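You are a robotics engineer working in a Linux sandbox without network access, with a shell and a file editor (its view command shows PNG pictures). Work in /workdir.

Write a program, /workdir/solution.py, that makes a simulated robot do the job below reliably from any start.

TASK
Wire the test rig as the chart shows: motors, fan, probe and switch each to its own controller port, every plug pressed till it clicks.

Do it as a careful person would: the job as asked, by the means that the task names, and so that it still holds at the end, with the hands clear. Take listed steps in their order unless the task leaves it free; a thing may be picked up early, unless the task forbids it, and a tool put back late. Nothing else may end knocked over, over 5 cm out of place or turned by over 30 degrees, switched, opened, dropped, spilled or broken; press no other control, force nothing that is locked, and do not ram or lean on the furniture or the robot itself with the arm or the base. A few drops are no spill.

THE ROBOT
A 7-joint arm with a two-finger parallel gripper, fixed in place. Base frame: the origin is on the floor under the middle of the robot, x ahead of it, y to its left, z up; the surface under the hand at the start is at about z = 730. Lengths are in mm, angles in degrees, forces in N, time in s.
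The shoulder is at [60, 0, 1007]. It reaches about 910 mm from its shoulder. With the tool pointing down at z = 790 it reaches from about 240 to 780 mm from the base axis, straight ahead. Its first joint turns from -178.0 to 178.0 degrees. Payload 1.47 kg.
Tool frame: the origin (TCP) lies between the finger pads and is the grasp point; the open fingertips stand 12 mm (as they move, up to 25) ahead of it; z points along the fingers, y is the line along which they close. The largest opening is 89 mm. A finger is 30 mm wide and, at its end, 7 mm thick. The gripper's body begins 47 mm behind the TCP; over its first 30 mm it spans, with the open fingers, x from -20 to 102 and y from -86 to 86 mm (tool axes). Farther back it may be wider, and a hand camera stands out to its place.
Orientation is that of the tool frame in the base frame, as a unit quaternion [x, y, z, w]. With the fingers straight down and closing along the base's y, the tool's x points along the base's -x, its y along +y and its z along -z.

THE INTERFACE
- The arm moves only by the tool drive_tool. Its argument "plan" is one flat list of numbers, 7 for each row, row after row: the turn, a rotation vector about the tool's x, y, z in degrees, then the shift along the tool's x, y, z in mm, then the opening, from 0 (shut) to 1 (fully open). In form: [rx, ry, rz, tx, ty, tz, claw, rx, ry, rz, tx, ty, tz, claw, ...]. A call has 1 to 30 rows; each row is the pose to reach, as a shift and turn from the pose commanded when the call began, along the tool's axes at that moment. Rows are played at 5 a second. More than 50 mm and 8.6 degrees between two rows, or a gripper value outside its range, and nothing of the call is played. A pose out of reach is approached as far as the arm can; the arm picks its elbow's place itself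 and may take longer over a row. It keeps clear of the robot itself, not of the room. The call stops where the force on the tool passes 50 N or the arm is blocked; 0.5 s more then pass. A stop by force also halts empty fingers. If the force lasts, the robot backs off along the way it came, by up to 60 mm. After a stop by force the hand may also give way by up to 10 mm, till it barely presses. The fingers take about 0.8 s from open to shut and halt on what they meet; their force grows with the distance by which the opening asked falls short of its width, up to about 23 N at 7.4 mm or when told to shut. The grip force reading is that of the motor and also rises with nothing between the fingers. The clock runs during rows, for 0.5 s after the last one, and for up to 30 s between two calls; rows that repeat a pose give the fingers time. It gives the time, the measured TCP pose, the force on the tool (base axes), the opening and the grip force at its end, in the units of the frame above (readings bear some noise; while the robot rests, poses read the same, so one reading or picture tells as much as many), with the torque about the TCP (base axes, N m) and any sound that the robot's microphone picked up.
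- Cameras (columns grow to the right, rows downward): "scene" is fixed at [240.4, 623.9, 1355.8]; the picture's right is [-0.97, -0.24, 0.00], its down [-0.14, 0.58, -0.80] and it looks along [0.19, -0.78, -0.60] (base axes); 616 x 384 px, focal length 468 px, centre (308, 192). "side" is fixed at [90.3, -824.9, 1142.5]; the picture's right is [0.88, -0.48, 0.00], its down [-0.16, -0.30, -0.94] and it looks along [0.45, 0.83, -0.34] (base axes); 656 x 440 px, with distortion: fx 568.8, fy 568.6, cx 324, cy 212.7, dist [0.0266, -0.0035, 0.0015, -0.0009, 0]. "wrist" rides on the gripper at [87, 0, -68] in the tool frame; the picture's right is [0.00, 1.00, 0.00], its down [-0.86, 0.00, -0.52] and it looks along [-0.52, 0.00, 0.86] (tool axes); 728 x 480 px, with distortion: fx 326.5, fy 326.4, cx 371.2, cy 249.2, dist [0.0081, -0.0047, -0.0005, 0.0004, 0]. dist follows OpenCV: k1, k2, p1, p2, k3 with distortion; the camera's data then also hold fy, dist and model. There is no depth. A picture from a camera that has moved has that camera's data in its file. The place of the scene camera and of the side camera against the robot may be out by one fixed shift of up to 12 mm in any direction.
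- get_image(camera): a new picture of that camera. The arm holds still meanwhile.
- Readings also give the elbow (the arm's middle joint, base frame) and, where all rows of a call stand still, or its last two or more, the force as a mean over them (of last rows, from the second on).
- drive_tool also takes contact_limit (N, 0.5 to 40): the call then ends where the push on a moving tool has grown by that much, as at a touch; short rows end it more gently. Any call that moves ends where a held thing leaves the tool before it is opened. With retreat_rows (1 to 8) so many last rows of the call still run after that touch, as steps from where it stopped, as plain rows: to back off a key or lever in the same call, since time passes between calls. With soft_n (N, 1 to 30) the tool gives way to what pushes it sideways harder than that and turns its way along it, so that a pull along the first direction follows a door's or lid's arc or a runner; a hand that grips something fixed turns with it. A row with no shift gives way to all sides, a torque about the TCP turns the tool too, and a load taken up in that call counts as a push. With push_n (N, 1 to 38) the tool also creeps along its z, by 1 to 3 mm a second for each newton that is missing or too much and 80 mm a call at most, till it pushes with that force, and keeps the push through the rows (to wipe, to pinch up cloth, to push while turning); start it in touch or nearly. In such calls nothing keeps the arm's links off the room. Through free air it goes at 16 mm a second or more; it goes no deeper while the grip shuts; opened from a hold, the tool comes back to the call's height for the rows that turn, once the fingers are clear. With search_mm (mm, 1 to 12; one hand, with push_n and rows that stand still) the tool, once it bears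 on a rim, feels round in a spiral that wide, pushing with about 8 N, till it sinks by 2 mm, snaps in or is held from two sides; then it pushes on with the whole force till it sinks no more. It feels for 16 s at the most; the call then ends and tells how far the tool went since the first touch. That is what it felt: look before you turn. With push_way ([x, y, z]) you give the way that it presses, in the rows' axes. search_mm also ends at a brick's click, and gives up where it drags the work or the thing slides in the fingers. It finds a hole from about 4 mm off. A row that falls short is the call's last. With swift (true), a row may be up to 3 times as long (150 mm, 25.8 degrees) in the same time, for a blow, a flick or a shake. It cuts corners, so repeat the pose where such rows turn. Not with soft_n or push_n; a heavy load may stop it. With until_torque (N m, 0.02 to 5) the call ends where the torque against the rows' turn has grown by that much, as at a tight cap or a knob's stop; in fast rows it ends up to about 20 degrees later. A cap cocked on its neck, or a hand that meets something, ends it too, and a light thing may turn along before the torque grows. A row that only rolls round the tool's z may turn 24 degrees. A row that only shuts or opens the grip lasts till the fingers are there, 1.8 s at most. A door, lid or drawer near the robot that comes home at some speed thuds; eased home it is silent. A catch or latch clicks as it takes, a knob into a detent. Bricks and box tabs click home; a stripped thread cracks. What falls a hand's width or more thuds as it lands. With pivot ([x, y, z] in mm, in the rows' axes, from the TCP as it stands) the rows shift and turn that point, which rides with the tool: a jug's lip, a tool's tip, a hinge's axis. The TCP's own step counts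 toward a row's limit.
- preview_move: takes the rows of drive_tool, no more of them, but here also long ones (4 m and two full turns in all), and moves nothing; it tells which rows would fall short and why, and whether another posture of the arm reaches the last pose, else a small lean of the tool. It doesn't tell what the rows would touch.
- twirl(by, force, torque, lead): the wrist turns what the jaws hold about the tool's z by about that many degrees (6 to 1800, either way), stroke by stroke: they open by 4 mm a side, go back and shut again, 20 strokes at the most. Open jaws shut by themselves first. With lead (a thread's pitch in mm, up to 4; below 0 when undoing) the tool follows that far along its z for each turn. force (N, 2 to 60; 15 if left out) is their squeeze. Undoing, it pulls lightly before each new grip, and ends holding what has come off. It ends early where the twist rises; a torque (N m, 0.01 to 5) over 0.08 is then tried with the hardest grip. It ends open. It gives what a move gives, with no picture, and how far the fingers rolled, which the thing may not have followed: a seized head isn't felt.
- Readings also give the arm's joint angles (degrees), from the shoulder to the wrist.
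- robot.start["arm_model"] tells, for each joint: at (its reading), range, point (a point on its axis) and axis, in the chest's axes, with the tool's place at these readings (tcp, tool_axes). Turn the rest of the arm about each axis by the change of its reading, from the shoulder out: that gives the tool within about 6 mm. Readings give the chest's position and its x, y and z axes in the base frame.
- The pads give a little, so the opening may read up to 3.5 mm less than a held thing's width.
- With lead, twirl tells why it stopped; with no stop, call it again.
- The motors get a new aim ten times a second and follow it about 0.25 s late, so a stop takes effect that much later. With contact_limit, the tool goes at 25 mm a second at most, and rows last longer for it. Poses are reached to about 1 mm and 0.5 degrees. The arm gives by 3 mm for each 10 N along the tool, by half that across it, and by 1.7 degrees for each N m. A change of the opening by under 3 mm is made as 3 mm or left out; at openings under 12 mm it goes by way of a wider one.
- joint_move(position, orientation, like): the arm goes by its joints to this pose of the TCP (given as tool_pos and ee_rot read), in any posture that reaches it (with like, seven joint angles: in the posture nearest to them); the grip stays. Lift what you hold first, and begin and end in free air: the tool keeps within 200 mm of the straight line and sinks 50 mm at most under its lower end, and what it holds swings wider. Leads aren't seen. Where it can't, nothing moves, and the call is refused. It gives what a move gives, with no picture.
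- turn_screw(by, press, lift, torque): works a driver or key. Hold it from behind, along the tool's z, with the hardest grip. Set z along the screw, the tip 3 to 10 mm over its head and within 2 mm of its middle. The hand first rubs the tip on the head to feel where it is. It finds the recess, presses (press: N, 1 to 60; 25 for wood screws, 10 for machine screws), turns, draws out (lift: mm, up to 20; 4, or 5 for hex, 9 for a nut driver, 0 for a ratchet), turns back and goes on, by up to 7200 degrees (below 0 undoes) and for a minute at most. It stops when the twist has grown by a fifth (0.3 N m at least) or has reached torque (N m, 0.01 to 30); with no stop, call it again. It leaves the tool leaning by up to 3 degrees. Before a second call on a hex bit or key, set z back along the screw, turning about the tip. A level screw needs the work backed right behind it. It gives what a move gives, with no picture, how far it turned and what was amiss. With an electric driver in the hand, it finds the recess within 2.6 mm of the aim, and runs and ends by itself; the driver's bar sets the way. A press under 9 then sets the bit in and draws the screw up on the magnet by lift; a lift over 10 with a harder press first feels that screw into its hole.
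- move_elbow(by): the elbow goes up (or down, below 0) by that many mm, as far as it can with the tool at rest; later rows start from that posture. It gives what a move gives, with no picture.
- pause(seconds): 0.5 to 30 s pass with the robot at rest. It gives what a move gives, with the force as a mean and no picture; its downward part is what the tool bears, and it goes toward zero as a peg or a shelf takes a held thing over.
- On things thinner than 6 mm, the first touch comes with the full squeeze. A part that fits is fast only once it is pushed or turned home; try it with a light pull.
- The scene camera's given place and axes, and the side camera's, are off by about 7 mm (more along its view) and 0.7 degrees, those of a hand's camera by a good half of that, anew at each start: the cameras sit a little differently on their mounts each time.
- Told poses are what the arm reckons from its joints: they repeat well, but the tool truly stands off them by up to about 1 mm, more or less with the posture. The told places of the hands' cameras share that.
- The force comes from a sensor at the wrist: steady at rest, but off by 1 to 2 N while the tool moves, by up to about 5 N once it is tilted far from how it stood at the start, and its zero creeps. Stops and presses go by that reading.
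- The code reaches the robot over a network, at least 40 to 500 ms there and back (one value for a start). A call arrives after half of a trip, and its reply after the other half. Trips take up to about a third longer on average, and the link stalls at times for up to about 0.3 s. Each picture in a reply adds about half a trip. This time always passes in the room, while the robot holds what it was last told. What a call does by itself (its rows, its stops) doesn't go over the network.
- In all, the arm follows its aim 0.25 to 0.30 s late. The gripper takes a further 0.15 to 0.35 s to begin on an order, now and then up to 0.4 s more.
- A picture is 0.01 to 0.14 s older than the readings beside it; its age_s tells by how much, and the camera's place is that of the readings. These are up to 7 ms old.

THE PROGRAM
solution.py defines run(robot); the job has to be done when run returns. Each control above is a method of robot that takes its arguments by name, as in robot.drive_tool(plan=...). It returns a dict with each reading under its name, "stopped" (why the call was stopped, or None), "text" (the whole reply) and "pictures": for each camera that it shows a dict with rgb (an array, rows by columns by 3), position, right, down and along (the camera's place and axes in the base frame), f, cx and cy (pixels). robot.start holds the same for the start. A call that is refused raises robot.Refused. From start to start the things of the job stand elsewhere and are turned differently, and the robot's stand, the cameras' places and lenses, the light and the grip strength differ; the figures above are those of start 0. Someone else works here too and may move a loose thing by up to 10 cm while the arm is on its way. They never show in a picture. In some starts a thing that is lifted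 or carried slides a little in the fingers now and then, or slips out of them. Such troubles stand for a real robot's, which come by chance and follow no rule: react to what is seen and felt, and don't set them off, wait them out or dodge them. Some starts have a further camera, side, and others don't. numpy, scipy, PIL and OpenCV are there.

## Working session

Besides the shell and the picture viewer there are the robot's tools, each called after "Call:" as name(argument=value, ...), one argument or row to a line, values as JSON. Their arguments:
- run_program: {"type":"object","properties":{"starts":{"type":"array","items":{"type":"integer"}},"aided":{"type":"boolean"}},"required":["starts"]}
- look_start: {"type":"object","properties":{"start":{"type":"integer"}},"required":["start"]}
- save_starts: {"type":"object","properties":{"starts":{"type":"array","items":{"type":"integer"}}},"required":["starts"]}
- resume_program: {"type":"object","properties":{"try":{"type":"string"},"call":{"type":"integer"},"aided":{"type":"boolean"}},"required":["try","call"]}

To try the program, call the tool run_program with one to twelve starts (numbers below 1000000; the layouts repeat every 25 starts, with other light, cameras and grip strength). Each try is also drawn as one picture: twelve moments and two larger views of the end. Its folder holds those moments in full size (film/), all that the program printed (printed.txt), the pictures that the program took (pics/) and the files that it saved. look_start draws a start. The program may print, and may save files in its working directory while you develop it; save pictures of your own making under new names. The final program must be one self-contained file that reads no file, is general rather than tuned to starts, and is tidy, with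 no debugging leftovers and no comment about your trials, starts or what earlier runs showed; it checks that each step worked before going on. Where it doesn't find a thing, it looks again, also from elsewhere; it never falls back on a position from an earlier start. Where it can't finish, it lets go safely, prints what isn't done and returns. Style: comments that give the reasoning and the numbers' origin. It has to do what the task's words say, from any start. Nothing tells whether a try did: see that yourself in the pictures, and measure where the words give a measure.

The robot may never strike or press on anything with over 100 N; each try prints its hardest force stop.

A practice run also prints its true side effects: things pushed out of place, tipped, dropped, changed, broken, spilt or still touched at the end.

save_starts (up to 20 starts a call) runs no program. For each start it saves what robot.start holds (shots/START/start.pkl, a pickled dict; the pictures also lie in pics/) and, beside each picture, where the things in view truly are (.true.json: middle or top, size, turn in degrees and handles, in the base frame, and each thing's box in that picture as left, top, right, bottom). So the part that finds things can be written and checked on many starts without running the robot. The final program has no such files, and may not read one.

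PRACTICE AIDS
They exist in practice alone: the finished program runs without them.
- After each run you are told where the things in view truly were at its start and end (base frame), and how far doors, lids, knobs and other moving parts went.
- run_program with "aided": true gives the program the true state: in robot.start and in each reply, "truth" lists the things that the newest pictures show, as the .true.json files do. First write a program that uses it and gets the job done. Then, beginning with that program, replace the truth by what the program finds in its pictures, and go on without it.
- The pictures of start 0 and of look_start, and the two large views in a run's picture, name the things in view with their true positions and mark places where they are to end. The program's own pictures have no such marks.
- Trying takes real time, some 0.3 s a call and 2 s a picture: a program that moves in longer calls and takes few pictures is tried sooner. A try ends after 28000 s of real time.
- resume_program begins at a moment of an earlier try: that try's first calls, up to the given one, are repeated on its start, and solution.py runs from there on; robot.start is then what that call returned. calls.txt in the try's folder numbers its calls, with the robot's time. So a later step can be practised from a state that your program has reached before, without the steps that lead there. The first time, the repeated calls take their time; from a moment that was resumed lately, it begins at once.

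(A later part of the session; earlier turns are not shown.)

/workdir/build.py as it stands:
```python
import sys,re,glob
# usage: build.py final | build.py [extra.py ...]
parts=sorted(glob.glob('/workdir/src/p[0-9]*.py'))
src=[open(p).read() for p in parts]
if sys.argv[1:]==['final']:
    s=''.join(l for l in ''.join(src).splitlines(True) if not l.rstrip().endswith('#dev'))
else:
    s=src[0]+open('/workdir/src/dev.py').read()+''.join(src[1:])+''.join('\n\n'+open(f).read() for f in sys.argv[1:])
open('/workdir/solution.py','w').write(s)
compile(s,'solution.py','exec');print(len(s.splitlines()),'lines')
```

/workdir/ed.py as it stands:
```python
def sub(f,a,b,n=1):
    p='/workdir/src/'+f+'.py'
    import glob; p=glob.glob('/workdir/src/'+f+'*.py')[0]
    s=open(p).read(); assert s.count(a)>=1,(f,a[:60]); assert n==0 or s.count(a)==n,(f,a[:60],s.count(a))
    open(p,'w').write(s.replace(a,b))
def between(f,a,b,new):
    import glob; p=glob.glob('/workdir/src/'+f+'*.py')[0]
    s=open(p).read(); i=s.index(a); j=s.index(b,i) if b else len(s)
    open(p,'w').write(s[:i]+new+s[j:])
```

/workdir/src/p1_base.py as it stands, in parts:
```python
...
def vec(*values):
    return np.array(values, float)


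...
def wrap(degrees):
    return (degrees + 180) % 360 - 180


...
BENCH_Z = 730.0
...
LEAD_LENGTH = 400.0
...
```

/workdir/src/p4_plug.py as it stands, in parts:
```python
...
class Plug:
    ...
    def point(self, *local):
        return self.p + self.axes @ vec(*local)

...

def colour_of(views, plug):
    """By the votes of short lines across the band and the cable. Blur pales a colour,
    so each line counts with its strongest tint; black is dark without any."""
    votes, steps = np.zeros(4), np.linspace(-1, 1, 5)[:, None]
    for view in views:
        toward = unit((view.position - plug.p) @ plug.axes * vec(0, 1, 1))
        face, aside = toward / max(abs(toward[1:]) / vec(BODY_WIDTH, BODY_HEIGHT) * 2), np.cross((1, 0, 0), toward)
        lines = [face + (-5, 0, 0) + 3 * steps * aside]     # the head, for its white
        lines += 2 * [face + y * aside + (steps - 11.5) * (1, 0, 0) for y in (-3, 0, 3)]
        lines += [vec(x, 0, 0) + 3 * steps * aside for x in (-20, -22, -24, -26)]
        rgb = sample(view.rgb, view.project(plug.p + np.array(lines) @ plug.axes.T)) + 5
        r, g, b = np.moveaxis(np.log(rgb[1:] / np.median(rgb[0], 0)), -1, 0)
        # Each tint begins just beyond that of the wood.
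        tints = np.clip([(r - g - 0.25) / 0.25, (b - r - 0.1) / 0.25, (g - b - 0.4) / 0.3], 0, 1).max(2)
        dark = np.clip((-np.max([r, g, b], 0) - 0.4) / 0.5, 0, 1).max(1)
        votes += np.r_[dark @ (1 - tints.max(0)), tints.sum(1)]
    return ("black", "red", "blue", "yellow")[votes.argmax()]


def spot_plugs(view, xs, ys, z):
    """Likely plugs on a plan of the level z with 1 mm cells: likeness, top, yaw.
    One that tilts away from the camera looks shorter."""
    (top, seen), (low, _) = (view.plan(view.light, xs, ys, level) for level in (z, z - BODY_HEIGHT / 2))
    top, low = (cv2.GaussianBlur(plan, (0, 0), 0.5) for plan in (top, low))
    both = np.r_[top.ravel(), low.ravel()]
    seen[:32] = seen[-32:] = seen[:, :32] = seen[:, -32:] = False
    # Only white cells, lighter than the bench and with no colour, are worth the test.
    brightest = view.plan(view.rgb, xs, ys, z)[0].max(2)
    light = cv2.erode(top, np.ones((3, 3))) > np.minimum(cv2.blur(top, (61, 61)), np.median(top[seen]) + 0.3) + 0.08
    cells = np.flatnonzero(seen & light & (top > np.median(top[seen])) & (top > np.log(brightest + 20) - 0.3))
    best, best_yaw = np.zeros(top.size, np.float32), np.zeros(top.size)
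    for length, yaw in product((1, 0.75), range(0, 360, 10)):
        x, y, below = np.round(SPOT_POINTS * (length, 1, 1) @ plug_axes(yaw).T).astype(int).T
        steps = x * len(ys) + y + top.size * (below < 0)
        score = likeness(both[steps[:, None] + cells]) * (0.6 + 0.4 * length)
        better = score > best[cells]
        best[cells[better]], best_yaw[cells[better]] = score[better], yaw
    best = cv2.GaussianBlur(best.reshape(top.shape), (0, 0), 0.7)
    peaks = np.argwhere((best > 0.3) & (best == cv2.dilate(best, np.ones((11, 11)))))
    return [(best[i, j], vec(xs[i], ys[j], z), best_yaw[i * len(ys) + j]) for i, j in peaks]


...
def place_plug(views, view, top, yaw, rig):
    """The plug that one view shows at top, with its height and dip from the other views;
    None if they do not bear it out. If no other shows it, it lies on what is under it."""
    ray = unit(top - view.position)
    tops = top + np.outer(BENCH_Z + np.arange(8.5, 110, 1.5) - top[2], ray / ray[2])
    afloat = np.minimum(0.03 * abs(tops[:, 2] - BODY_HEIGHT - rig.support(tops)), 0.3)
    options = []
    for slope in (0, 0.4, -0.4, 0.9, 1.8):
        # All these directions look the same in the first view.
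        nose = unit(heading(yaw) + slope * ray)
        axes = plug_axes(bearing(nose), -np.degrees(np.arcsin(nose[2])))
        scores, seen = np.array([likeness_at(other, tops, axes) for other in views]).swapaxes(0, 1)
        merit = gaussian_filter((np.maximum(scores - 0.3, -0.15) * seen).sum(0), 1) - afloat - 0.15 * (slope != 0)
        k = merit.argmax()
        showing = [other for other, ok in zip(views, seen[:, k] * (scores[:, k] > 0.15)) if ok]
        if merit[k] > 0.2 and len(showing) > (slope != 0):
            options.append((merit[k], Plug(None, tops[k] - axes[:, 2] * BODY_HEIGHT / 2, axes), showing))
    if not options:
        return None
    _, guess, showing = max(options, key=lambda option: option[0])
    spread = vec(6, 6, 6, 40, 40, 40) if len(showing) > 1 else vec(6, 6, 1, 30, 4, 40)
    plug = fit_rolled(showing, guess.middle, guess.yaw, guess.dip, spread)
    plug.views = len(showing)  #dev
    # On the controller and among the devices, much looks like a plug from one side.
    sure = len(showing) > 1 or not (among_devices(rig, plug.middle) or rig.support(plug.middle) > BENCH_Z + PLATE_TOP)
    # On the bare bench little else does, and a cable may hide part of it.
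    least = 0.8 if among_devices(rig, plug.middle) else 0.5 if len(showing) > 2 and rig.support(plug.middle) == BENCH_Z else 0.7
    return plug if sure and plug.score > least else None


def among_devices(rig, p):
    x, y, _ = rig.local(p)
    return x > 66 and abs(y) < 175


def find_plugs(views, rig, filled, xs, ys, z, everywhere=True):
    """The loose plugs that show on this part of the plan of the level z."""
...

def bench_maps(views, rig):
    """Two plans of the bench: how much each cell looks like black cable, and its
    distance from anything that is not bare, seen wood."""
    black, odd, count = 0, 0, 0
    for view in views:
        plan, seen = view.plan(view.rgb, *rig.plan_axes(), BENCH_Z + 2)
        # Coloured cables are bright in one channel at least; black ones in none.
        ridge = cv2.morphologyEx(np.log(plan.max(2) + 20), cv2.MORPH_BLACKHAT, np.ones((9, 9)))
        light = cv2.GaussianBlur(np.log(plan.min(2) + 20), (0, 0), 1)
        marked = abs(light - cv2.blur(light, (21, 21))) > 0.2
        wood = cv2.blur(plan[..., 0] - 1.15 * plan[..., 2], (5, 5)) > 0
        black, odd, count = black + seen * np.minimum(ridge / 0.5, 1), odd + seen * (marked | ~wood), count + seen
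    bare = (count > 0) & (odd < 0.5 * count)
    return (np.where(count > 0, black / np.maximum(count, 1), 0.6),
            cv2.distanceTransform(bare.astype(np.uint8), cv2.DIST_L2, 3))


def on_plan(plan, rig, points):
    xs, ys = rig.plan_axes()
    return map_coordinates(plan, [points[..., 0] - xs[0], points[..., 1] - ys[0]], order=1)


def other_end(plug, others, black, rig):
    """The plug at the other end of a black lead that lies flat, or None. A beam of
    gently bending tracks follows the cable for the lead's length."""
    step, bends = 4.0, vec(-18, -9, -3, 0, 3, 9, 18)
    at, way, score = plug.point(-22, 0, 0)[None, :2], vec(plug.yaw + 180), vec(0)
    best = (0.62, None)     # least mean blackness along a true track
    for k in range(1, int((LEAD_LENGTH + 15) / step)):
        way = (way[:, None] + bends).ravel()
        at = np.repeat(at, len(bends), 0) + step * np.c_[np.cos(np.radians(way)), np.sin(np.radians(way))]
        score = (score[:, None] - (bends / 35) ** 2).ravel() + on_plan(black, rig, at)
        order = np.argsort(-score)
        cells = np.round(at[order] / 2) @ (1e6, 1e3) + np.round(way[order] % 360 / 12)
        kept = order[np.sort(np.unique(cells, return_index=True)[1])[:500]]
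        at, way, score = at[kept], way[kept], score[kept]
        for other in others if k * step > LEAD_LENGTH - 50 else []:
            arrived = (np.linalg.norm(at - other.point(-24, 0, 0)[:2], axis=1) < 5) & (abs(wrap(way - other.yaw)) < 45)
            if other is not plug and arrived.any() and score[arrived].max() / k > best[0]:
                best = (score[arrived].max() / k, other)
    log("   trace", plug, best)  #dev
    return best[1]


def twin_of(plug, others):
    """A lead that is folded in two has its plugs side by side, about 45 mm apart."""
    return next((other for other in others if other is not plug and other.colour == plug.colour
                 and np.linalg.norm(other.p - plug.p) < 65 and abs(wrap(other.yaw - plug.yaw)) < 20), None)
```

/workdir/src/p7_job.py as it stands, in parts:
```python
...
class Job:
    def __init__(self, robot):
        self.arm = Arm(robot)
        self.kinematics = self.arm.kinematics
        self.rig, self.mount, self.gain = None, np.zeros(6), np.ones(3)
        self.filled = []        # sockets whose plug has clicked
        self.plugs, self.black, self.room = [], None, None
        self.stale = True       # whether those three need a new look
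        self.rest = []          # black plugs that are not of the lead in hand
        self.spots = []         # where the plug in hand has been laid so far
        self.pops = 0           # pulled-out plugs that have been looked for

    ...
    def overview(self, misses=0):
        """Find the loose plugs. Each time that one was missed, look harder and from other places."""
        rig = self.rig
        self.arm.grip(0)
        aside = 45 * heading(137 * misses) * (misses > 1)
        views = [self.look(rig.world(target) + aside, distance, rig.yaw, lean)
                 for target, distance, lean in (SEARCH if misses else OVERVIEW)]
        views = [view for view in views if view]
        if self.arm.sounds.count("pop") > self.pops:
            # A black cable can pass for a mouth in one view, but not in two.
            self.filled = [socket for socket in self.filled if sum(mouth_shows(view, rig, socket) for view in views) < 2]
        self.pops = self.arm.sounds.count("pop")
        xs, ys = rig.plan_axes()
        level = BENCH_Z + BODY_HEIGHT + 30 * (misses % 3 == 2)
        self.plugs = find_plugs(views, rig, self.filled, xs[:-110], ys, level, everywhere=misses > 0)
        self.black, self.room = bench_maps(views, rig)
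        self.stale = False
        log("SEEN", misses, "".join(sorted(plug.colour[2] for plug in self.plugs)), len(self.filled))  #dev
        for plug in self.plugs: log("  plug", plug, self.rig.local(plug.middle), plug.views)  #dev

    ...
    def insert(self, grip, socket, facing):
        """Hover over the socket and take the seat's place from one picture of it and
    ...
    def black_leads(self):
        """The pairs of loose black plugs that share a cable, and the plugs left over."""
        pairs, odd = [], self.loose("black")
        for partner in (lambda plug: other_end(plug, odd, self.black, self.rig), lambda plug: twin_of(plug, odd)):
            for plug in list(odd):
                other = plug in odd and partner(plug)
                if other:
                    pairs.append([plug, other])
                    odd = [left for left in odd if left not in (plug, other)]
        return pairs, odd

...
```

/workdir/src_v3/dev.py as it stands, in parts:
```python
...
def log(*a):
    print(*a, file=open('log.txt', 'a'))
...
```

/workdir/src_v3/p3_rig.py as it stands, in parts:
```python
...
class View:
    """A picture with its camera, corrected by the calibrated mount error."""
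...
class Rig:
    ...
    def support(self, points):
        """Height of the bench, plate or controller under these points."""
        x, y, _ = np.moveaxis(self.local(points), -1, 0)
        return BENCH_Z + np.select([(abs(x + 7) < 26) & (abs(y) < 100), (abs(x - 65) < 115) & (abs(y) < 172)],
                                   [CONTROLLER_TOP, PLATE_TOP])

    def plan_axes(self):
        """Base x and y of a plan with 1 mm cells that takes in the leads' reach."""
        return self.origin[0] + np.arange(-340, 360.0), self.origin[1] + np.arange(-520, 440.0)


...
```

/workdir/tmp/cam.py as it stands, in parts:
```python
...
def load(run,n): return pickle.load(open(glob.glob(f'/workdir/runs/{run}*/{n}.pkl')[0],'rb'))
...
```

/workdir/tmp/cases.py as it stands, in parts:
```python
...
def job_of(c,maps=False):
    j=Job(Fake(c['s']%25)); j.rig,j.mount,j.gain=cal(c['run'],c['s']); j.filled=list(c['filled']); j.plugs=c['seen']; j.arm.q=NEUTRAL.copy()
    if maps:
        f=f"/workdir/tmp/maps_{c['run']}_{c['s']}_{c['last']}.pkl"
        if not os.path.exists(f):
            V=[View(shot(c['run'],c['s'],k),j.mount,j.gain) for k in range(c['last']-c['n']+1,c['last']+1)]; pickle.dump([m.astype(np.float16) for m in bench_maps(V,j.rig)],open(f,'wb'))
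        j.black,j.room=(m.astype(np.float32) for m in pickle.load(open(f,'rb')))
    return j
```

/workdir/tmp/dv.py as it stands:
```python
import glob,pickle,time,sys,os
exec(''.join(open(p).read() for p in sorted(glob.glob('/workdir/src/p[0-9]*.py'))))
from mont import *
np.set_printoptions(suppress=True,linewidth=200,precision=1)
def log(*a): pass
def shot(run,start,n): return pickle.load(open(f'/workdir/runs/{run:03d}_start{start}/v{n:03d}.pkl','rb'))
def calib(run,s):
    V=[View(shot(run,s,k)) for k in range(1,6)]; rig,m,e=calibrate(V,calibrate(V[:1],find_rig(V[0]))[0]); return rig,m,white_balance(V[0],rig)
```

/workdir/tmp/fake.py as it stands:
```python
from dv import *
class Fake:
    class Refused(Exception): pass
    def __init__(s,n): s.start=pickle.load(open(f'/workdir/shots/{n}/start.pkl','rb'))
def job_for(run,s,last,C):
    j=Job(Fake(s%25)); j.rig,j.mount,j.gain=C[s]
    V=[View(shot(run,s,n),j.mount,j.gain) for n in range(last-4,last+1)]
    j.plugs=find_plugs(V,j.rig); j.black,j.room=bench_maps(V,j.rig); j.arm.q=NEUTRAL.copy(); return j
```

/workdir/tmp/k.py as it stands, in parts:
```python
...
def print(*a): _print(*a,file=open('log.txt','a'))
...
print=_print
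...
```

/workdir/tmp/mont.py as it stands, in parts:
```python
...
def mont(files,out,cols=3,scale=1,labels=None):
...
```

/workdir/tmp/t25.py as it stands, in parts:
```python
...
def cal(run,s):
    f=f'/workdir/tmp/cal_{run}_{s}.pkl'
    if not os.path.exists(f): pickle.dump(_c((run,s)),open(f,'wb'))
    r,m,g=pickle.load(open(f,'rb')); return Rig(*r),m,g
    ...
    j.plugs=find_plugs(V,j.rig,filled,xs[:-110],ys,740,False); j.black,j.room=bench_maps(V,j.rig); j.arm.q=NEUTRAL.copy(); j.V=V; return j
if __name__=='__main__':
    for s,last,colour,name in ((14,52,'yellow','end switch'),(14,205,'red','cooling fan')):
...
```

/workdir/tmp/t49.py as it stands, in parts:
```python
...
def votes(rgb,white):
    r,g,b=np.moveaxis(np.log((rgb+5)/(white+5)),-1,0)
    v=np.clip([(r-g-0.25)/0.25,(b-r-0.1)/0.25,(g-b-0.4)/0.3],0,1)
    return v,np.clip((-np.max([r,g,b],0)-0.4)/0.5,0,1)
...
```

View /workdir/tmp/a.png

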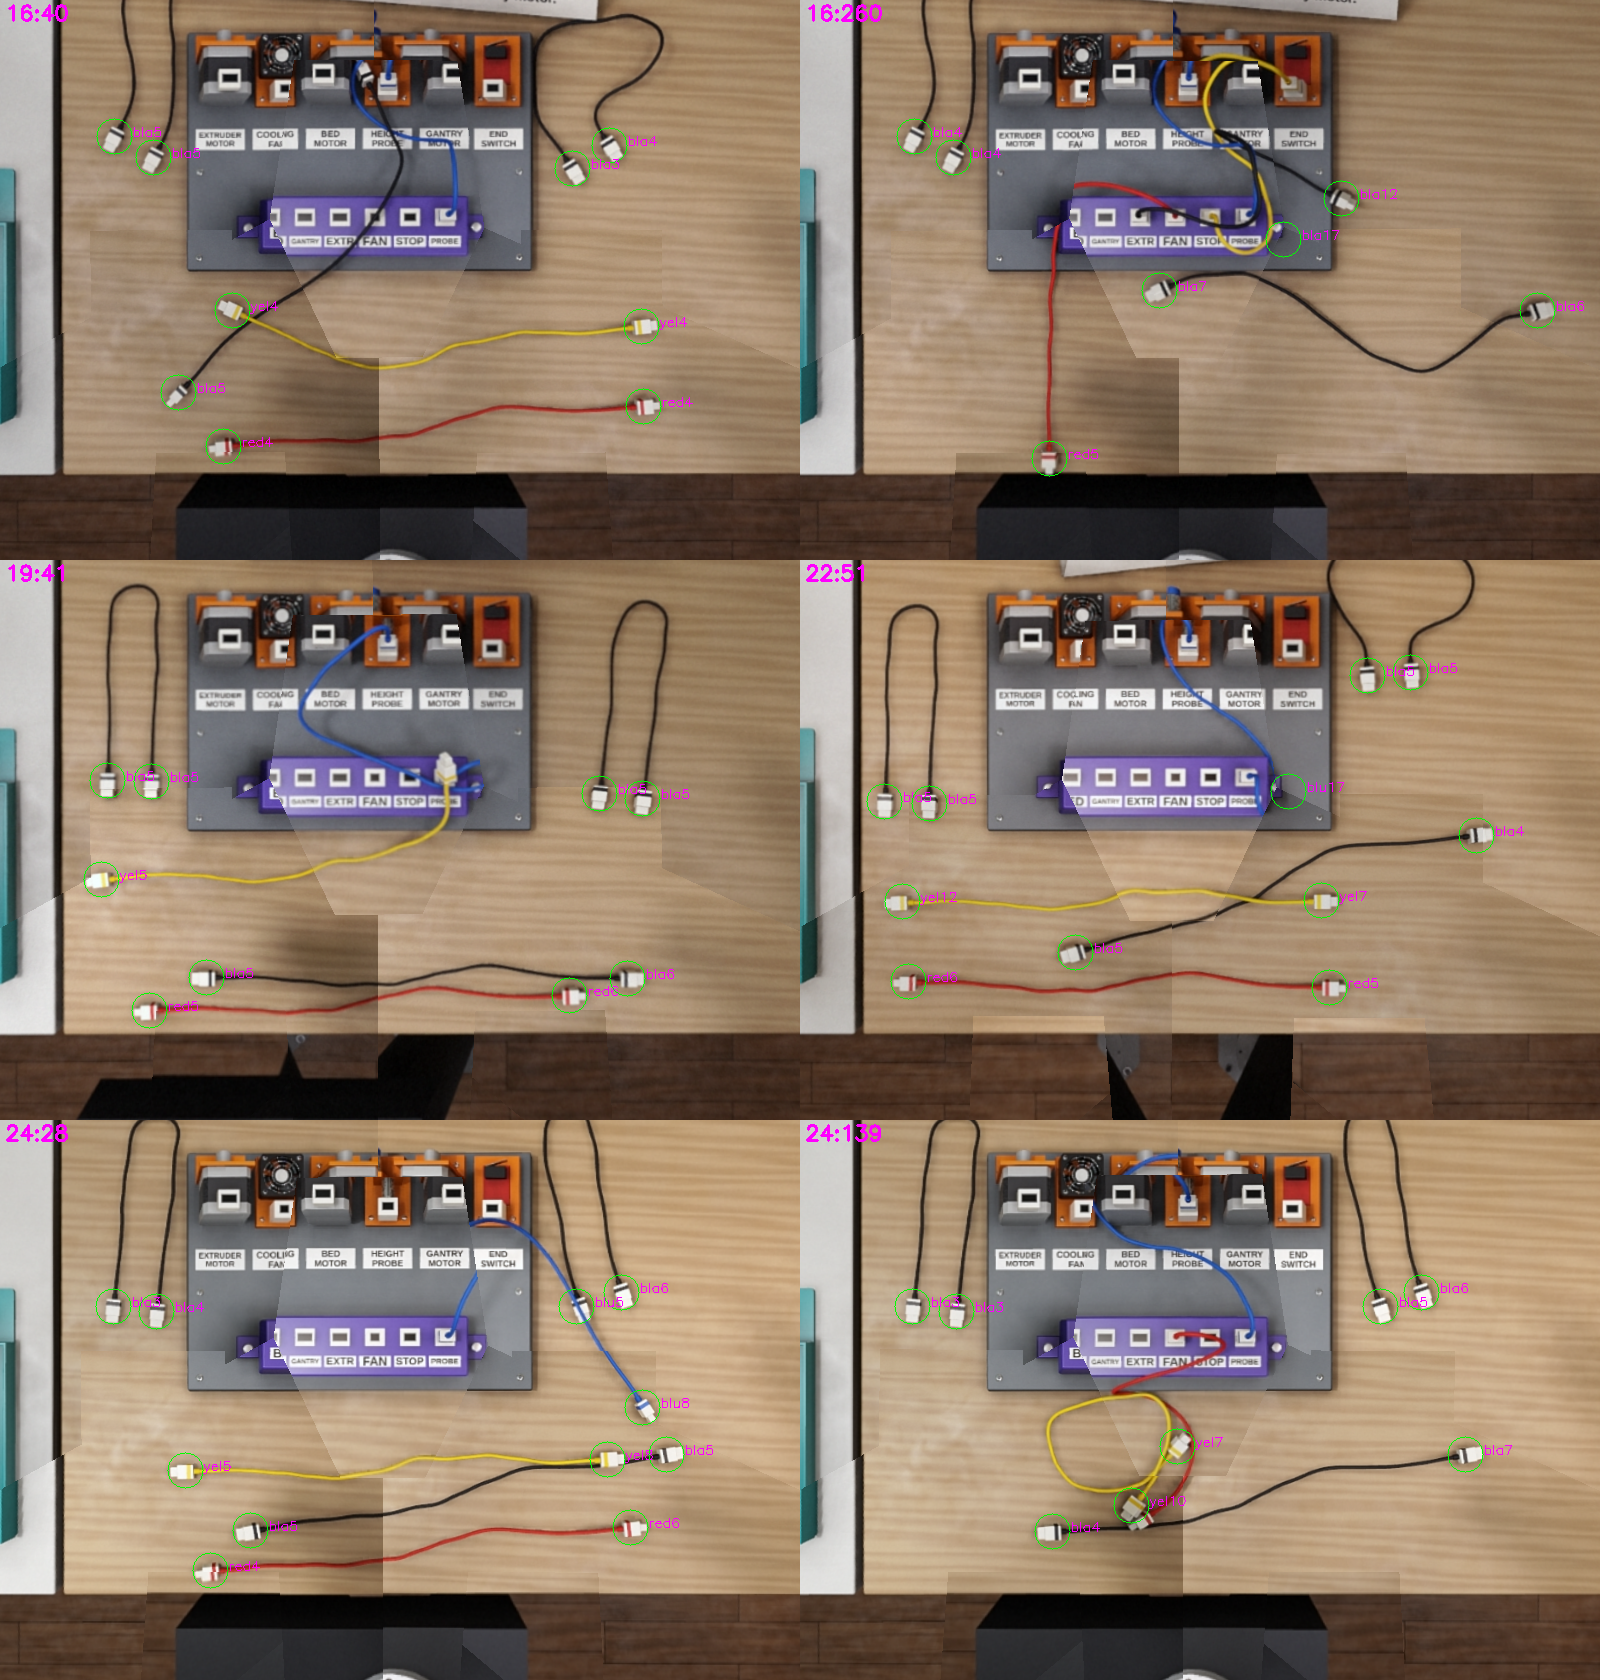

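```bash
cd /workdir && ls runs | tr '\n' ' ' | cut -c1-900; echo; grep -m1 -B1 SEEN runs/020_start1/log.txt runs/019_start*/log.txt | cut -c1-100 | head -8; grep -n "blu17\|^  plug <blue" runs/021_start22/log.txt | sed -n 1,6p | cut -c1-120
```

```text
002_start1 004_start0 005_start0 006_start0 007_start0 008_start0 008_start25 008_start50 009_start0 010_start0 011_start0 012_start0 013_start0 014_start1 014_start10 014_start11 014_start12 014_start2 014_start3 014_start4 014_start5 014_start6 014_start7 014_start8 014_start9 015_start11 015_start2 015_start4 015_start8 016_start11 016_start2 016_start4 016_start8 017_start11 017_start2 017_start3 017_start4 017_start6 017_start8 018_start3 019_start4 020_start11 021_start13 021_start14 021_start15 021_start16 021_start17 021_start18 021_start19 021_start20 021_start21 021_start22 021_start23 021_start24 022_start0 

48:  plug <blue [ 486.2 -242.1  734.7] y-105 d2 r-6 s0.92> [-111.4 -277.9    4.7] 2
49:  plug <blue [514.8 175.  734.7] y94 d1 r-0 s0.97> [-82.6 139.2   4.7] 4
155:  plug <blue [484.1 218.2 735.1] y117 d1 r-1 s0.98> [-113.3  182.5    5.1] 3
358:  plug <blue [584.6 -93.2 746.9] y-85 d-1 r-24 s0.76> [ -12.9 -129.    16.9] 1grep: runs/020_start1/log.txt: No such file or directory
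```

```bash
cd /workdir && cat > tmp/e8.py <<'EOF'
import sys; sys.path.insert(0,'/workdir')
from ed import *
sub('p4','''def colour_of(views, plug):''','''COLOURS = ("black", "red", "blue", "yellow")


def tints(rgb):
    """How red, blue and yellow these colours are, 0 to 1. Each tint begins just beyond the wood's."""
    r, g, b = np.moveaxis(np.log(rgb), -1, 0)
    return np.clip([(r - g - 0.25) / 0.25, (b - r - 0.1) / 0.25, (g - b - 0.4) / 0.3], 0, 1)


def colour_of(views, plug):''')
between('p4','''        r, g, b = np.moveaxis(np.log(rgb[1:]''','def spot_plugs(','''        rgb = rgb[1:] / np.median(rgb[0], 0)
        tint, dark = tints(rgb).max(2), np.clip((-np.log(rgb.max(2)) - 0.4) / 0.5, 0, 1).max(1)
        votes += np.r_[dark @ (1 - tint.max(0)), tint.sum(1)]
    return COLOURS[votes.argmax()]


''')
between('p4','''    # On the controller and among the devices, much''','def among_devices(','''    # On the rig, much looks like a plug from one side. On the bare bench little else does,
    # and a cable may hide part of it.
    if rig.support(plug.middle) == BENCH_Z and not among_devices(rig, plug.middle):
        return plug if plug.score > (0.5 if len(showing) > 2 else 0.7) else None
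    return plug if len(showing) > 1 and plug.score > 0.7 + 0.1 * among_devices(rig, plug.middle) else None


''')
between('p4','def bench_maps(','def on_plan(','''def bench_maps(views, rig):
    """Plans of the bench: for each colour, how much a cell looks like such a cable; and
    each cell's distance from anything that is not bare, seen wood."""
    cables, odd, count = 0, 0, 0
    for view in views:
        plan, seen = view.plan(view.rgb, *rig.plan_axes(), BENCH_Z + 2)
        # Coloured cables are bright in one channel at least; black ones in none.
        ridge = cv2.morphologyEx(np.log(plan.max(2) + 20), cv2.MORPH_BLACKHAT, np.ones((9, 9)))
        light = cv2.GaussianBlur(np.log(plan.min(2) + 20), (0, 0), 1)
        marked = abs(light - cv2.blur(light, (21, 21))) > 0.2
        wood = cv2.blur(plan[..., 0] - 1.15 * plan[..., 2], (5, 5)) > 0
        cables = cables + seen * np.vstack([[np.minimum(ridge / 0.5, 1)], tints(plan + 10)])
        odd, count = odd + seen * (marked | ~wood), count + seen
    bare = (count > 0) & (odd < 0.5 * count)
    return (dict(zip(COLOURS, np.where(count > 0, cables / np.maximum(count, 1), 0.6))),
            cv2.distanceTransform(bare.astype(np.uint8), cv2.DIST_L2, 3))


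''')
between('p4','def other_end(','def twin_of(','''def trace(plug, others, cables, rig):
    """The plug at the other end of a lead that lies flat, and the track to it; None twice if there
    is none. A beam of gently bending tracks follows the cable for the lead's length."""
    step, bends = 4.0, vec(-18, -9, -3, 0, 3, 9, 18)
    tracks, way, score = plug.point(-22, 0, 0)[None, None, :2], vec(plug.yaw + 180), vec(0)
    best = (0.62, None, None)       # least mean likeness along a true track
    for k in range(1, int((LEAD_LENGTH + 15) / step)):
        way = (way[:, None] + bends).ravel()
        at = np.repeat(tracks[:, -1], len(bends), 0) + step * np.c_[np.cos(np.radians(way)), np.sin(np.radians(way))]
        score = (score[:, None] - (bends / 35) ** 2).ravel() + on_plan(cables[plug.colour], rig, at)
        order = np.argsort(-score)
        cells = np.round(at[order] / 2) @ (1e6, 1e3) + np.round(way[order] % 360 / 12)
        kept = order[np.sort(np.unique(cells, return_index=True)[1])[:500]]
        at, way, score = at[kept], way[kept], score[kept]
        tracks = np.hstack([tracks[kept // len(bends)], at[:, None]])
        for other in others if k * step > LEAD_LENGTH - 50 else []:
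            arrived = (np.linalg.norm(at - other.point(-24, 0, 0)[:2], axis=1) < 5) & (abs(wrap(way - other.yaw)) < 45)
            if other is not plug and arrived.any() and score[arrived.argmax()] / k > best[0]:
                best = (score[arrived.argmax()] / k, other, tracks[arrived.argmax()])
    log("   trace", plug, best[:2])  #dev
    return best[1:]


def lying_over(track, colour, cables, rig):
    """The colours of the cables that lie across a lead: there it shows theirs, not its own."""
    points = np.linspace(track[:-1], track[1:], 4, endpoint=False)
    shown = {other: on_plan(plan, rig, points) for other, plan in cables.items()}
    log("   over", colour, {o: round(np.maximum(0, shown[o] - shown[colour]).sum(), 1) for o in COLOURS})  #dev
    return [other for other in COLOURS if np.maximum(0, shown[other] - shown[colour]).sum() > 1.5]


''')
sub('p7','self.plugs, self.black, self.room = [], None, None','self.plugs, self.cables, self.room = [], None, None')
sub('p7','self.black, self.room = bench_maps','self.cables, self.room = bench_maps')
sub('p7','other_end(plug, odd, self.black, self.rig)','trace(plug, odd, self.cables, self.rig)[0]')
EOF
python tmp/e8.py && python build.py && cd tmp && grep -m1 -B2 "^  *plug" ../runs/014_start3/log.txt | cut -c1-60; sed -i 's/j.black,j.room/j.cables,j.room/' t25.py && cat > t52.py <<'EOF'
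from cases import *
def one(s):
    run,last=(21,11) if s>12 else (14,10) if s else (13,10)
    rig,m,g=cal(run,s) if s>12 else calib(run,s)
    V=[View(shot(run,s,q),m,g) for q in range(last-4,last+1)]; xs,ys=rig.plan_axes()
    P=find_plugs(V,rig,[],xs[:-110],ys,740,False); C,room=bench_maps(V,rig); out=[]; T={}
    for c in COLOURS:
        L=[p for p in P if p.colour==c and (c!='black' or not twin_of(p,P))]
        o,t=trace(L[0],L,C,rig) if L else (None,None); T[c]=t
        if t is None: out.append(c[:3]+'?'); continue
        pts=np.linspace(t[:-1],t[1:],4,endpoint=False); sh={k:on_plan(v,rig,pts) for k,v in C.items()}
        out.append(c[:3]+'%d'%(t[:,0].mean()-rig.origin[0])+''.join(' <%s%.1f'%(k[:3],v) for k in COLOURS for v in [np.maximum(0,sh[k]-sh[c]).sum()] if v>0.2))
    best=np.zeros((len(xs),len(ys),3),np.float32); W=np.zeros((len(xs),len(ys)))-1
    for v in V:
        pl,seen=v.plan(v.rgb,xs,ys,732); w=seen*1e5/(1+np.hypot(*(np.meshgrid(xs-v.position[0],ys-v.position[1],indexing='ij'))))-(~seen)
        best[w>W]=pl[w>W]; W=np.maximum(W,w)
    im=np.ascontiguousarray(best.clip(0,255).astype(np.uint8)[70:290,180:810][::-1,::-1]); cv2.putText(im,str(s),(5,20),0,.7,(255,0,255),2)
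    pickle.dump((np.r_[rig.origin,rig.yaw],[(p.colour,p.p,p.axes) for p in P],{k:v.astype(np.float16) for k,v in C.items()},room.astype(np.float16),im),open(f'first_{s}.pkl','wb'))
    return s,len(P),' | '.join(out)
if __name__=='__main__':
    with Pool(2) as P:
        for r in P.map(one,range(1,25),1): print(*r)
    mont([pickle.load(open(f'first_{s}.pkl','rb'))[-1] for s in range(1,13)],'a.png',cols=2,scale=1.25)
EOF
time python t52.py
```

```text
1792 linesmultiprocessing.pool.RemoteTraceback: 
"""
Traceback (most recent call last):
  File "/workdir/tmp/t52.py", line 5, in one
    V=[View(shot(run,s,q),m,g) for q in range(last-4,last+1)]; xs,ys=rig.plan_axes()
            ~~~~^^^^^^^^^
  File "/workdir/tmp/dv.py", line 6, in shot
    def shot(run,start,n): return pickle.load(open(f'/workdir/runs/{run:03d}_start{start}/v{n:03d}.pkl','rb'))
                                              ~~~~^^^^^^^^^^^^^^^^^^^^^^^^^^^^^^^^^^^^^^^^^^^^^^^^^^^^^^^^^^^
FileNotFoundError: [Errno 2] No such file or directory: '/workdir/runs/014_start1/v008.pkl'
"""

The above exception was the direct cause of the following exception:

Traceback (most recent call last):
  File "/workdir/tmp/t52.py", line 22, in <module>
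    for r in P.map(one,range(1,25),1): print(*r)
             ~~~~~^^^^^^^^^^^^^^^^^^^
FileNotFoundError: [Errno 2] No such file or directory: '/workdir/runs/014_start1/v008.pkl'

real	0m56.010s
user	1m41.134s
sys	0m2.218s
```

View /workdir/tmp/a.png

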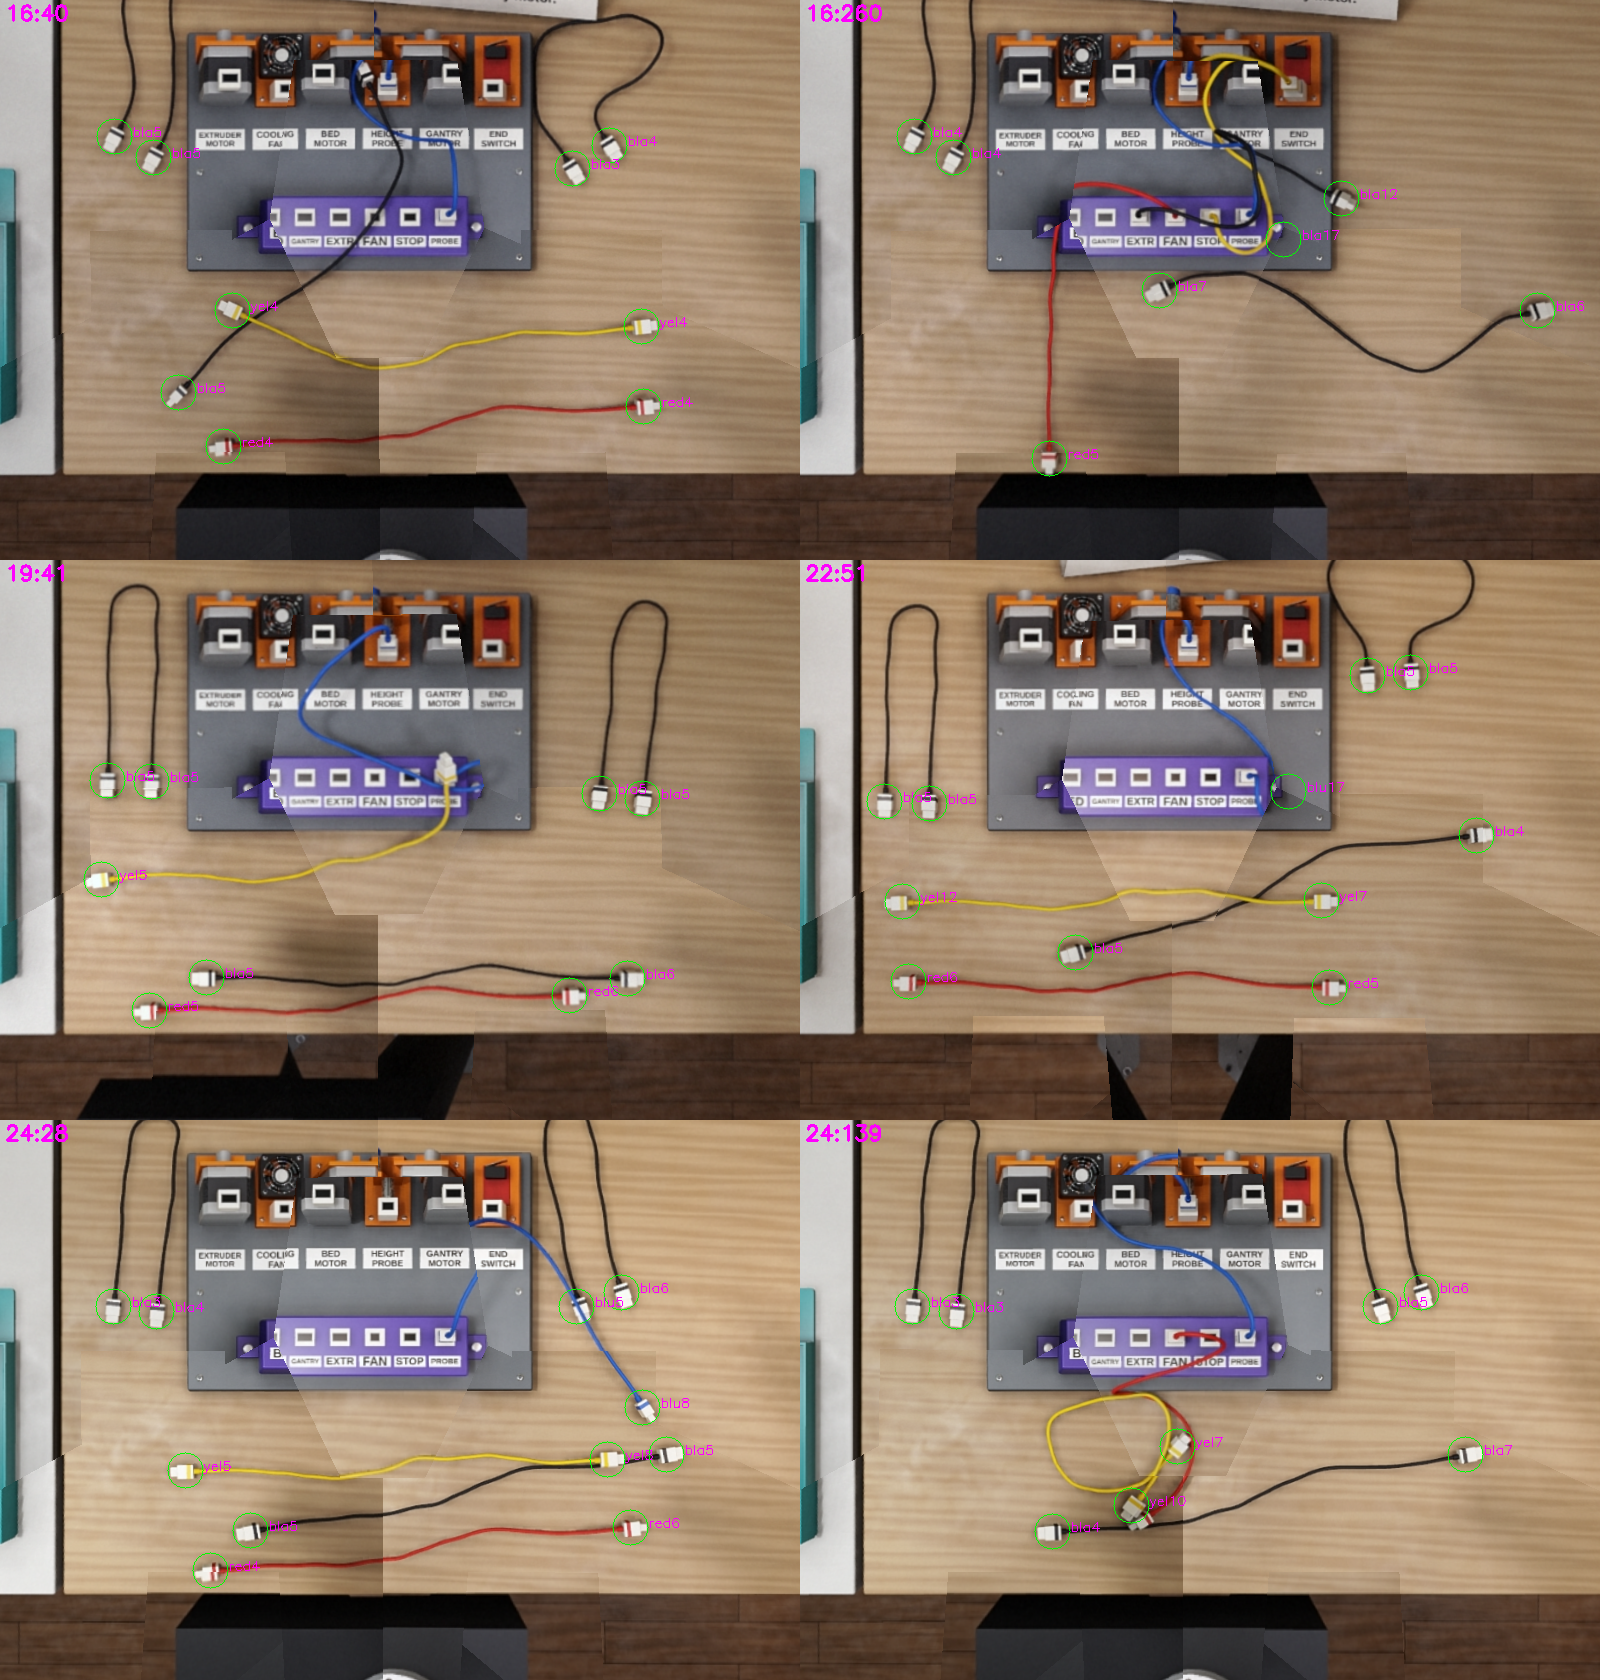

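```bash
cd /workdir/tmp && ls ../runs/014_start1 ../runs/014_start7 | tr '\n' ' ' | cut -c1-300; echo; python - <<'EOF'
import re
s=open('t52.py').read()
s=s.replace("(14,10) if s else (13,10)","(14,len(glob.glob(f'/workdir/runs/014_start{s}/v*.pkl')))").replace("range(last-4,last+1)","range(last-4 if s>12 else 1,last+1)")
open('t52.py','w').write(s)
EOF
time python t52.py 2>&1 | tail -26
```

```text
../runs/014_start1: calls.txt film film.png log.txt pics printed.txt solution.py v001.pkl v002.pkl v003.pkl v004.pkl v005.pkl v006.pkl v007.pkl  ../runs/014_start7: calls.txt film film.png log.txt pics printed.txt solution.py v001.pkl v002.pkl v003.pkl v004.pkl v005.pkl v006.pkl v007.pkl v008.pkl 

    return list(map(*args))
  File "/workdir/tmp/t52.py", line 4, in one
    rig,m,g=cal(run,s) if s>12 else calib(run,s)
                                    ~~~~~^^^^^^^
  File "/workdir/tmp/dv.py", line 8, in calib
    V=[View(shot(run,s,k)) for k in range(1,6)]; rig,m,e=calibrate(V,calibrate(V[:1],find_rig(V[0]))[0]); return rig,m,white_balance(V[0],rig)
            ~~~~^^^^^^^^^
  File "/workdir/tmp/dv.py", line 6, in shot
    def shot(run,start,n): return pickle.load(open(f'/workdir/runs/{run:03d}_start{start}/v{n:03d}.pkl','rb'))
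                                              ~~~~^^^^^^^^^^^^^^^^^^^^^^^^^^^^^^^^^^^^^^^^^^^^^^^^^^^^^^^^^^^
FileNotFoundError: [Errno 2] No such file or directory: '/workdir/runs/014_start5/v004.pkl'
"""

The above exception was the direct cause of the following exception:

Traceback (most recent call last):
  File "/workdir/tmp/t52.py", line 22, in <module>
    for r in P.map(one,range(1,25),1): print(*r)
             ~~~~~^^^^^^^^^^^^^^^^^^^
FileNotFoundError: [Errno 2] No such file or directory: '/workdir/runs/014_start5/v004.pkl'
real	1m47.987s
user	3m18.339s
sys	0m2.340s
```

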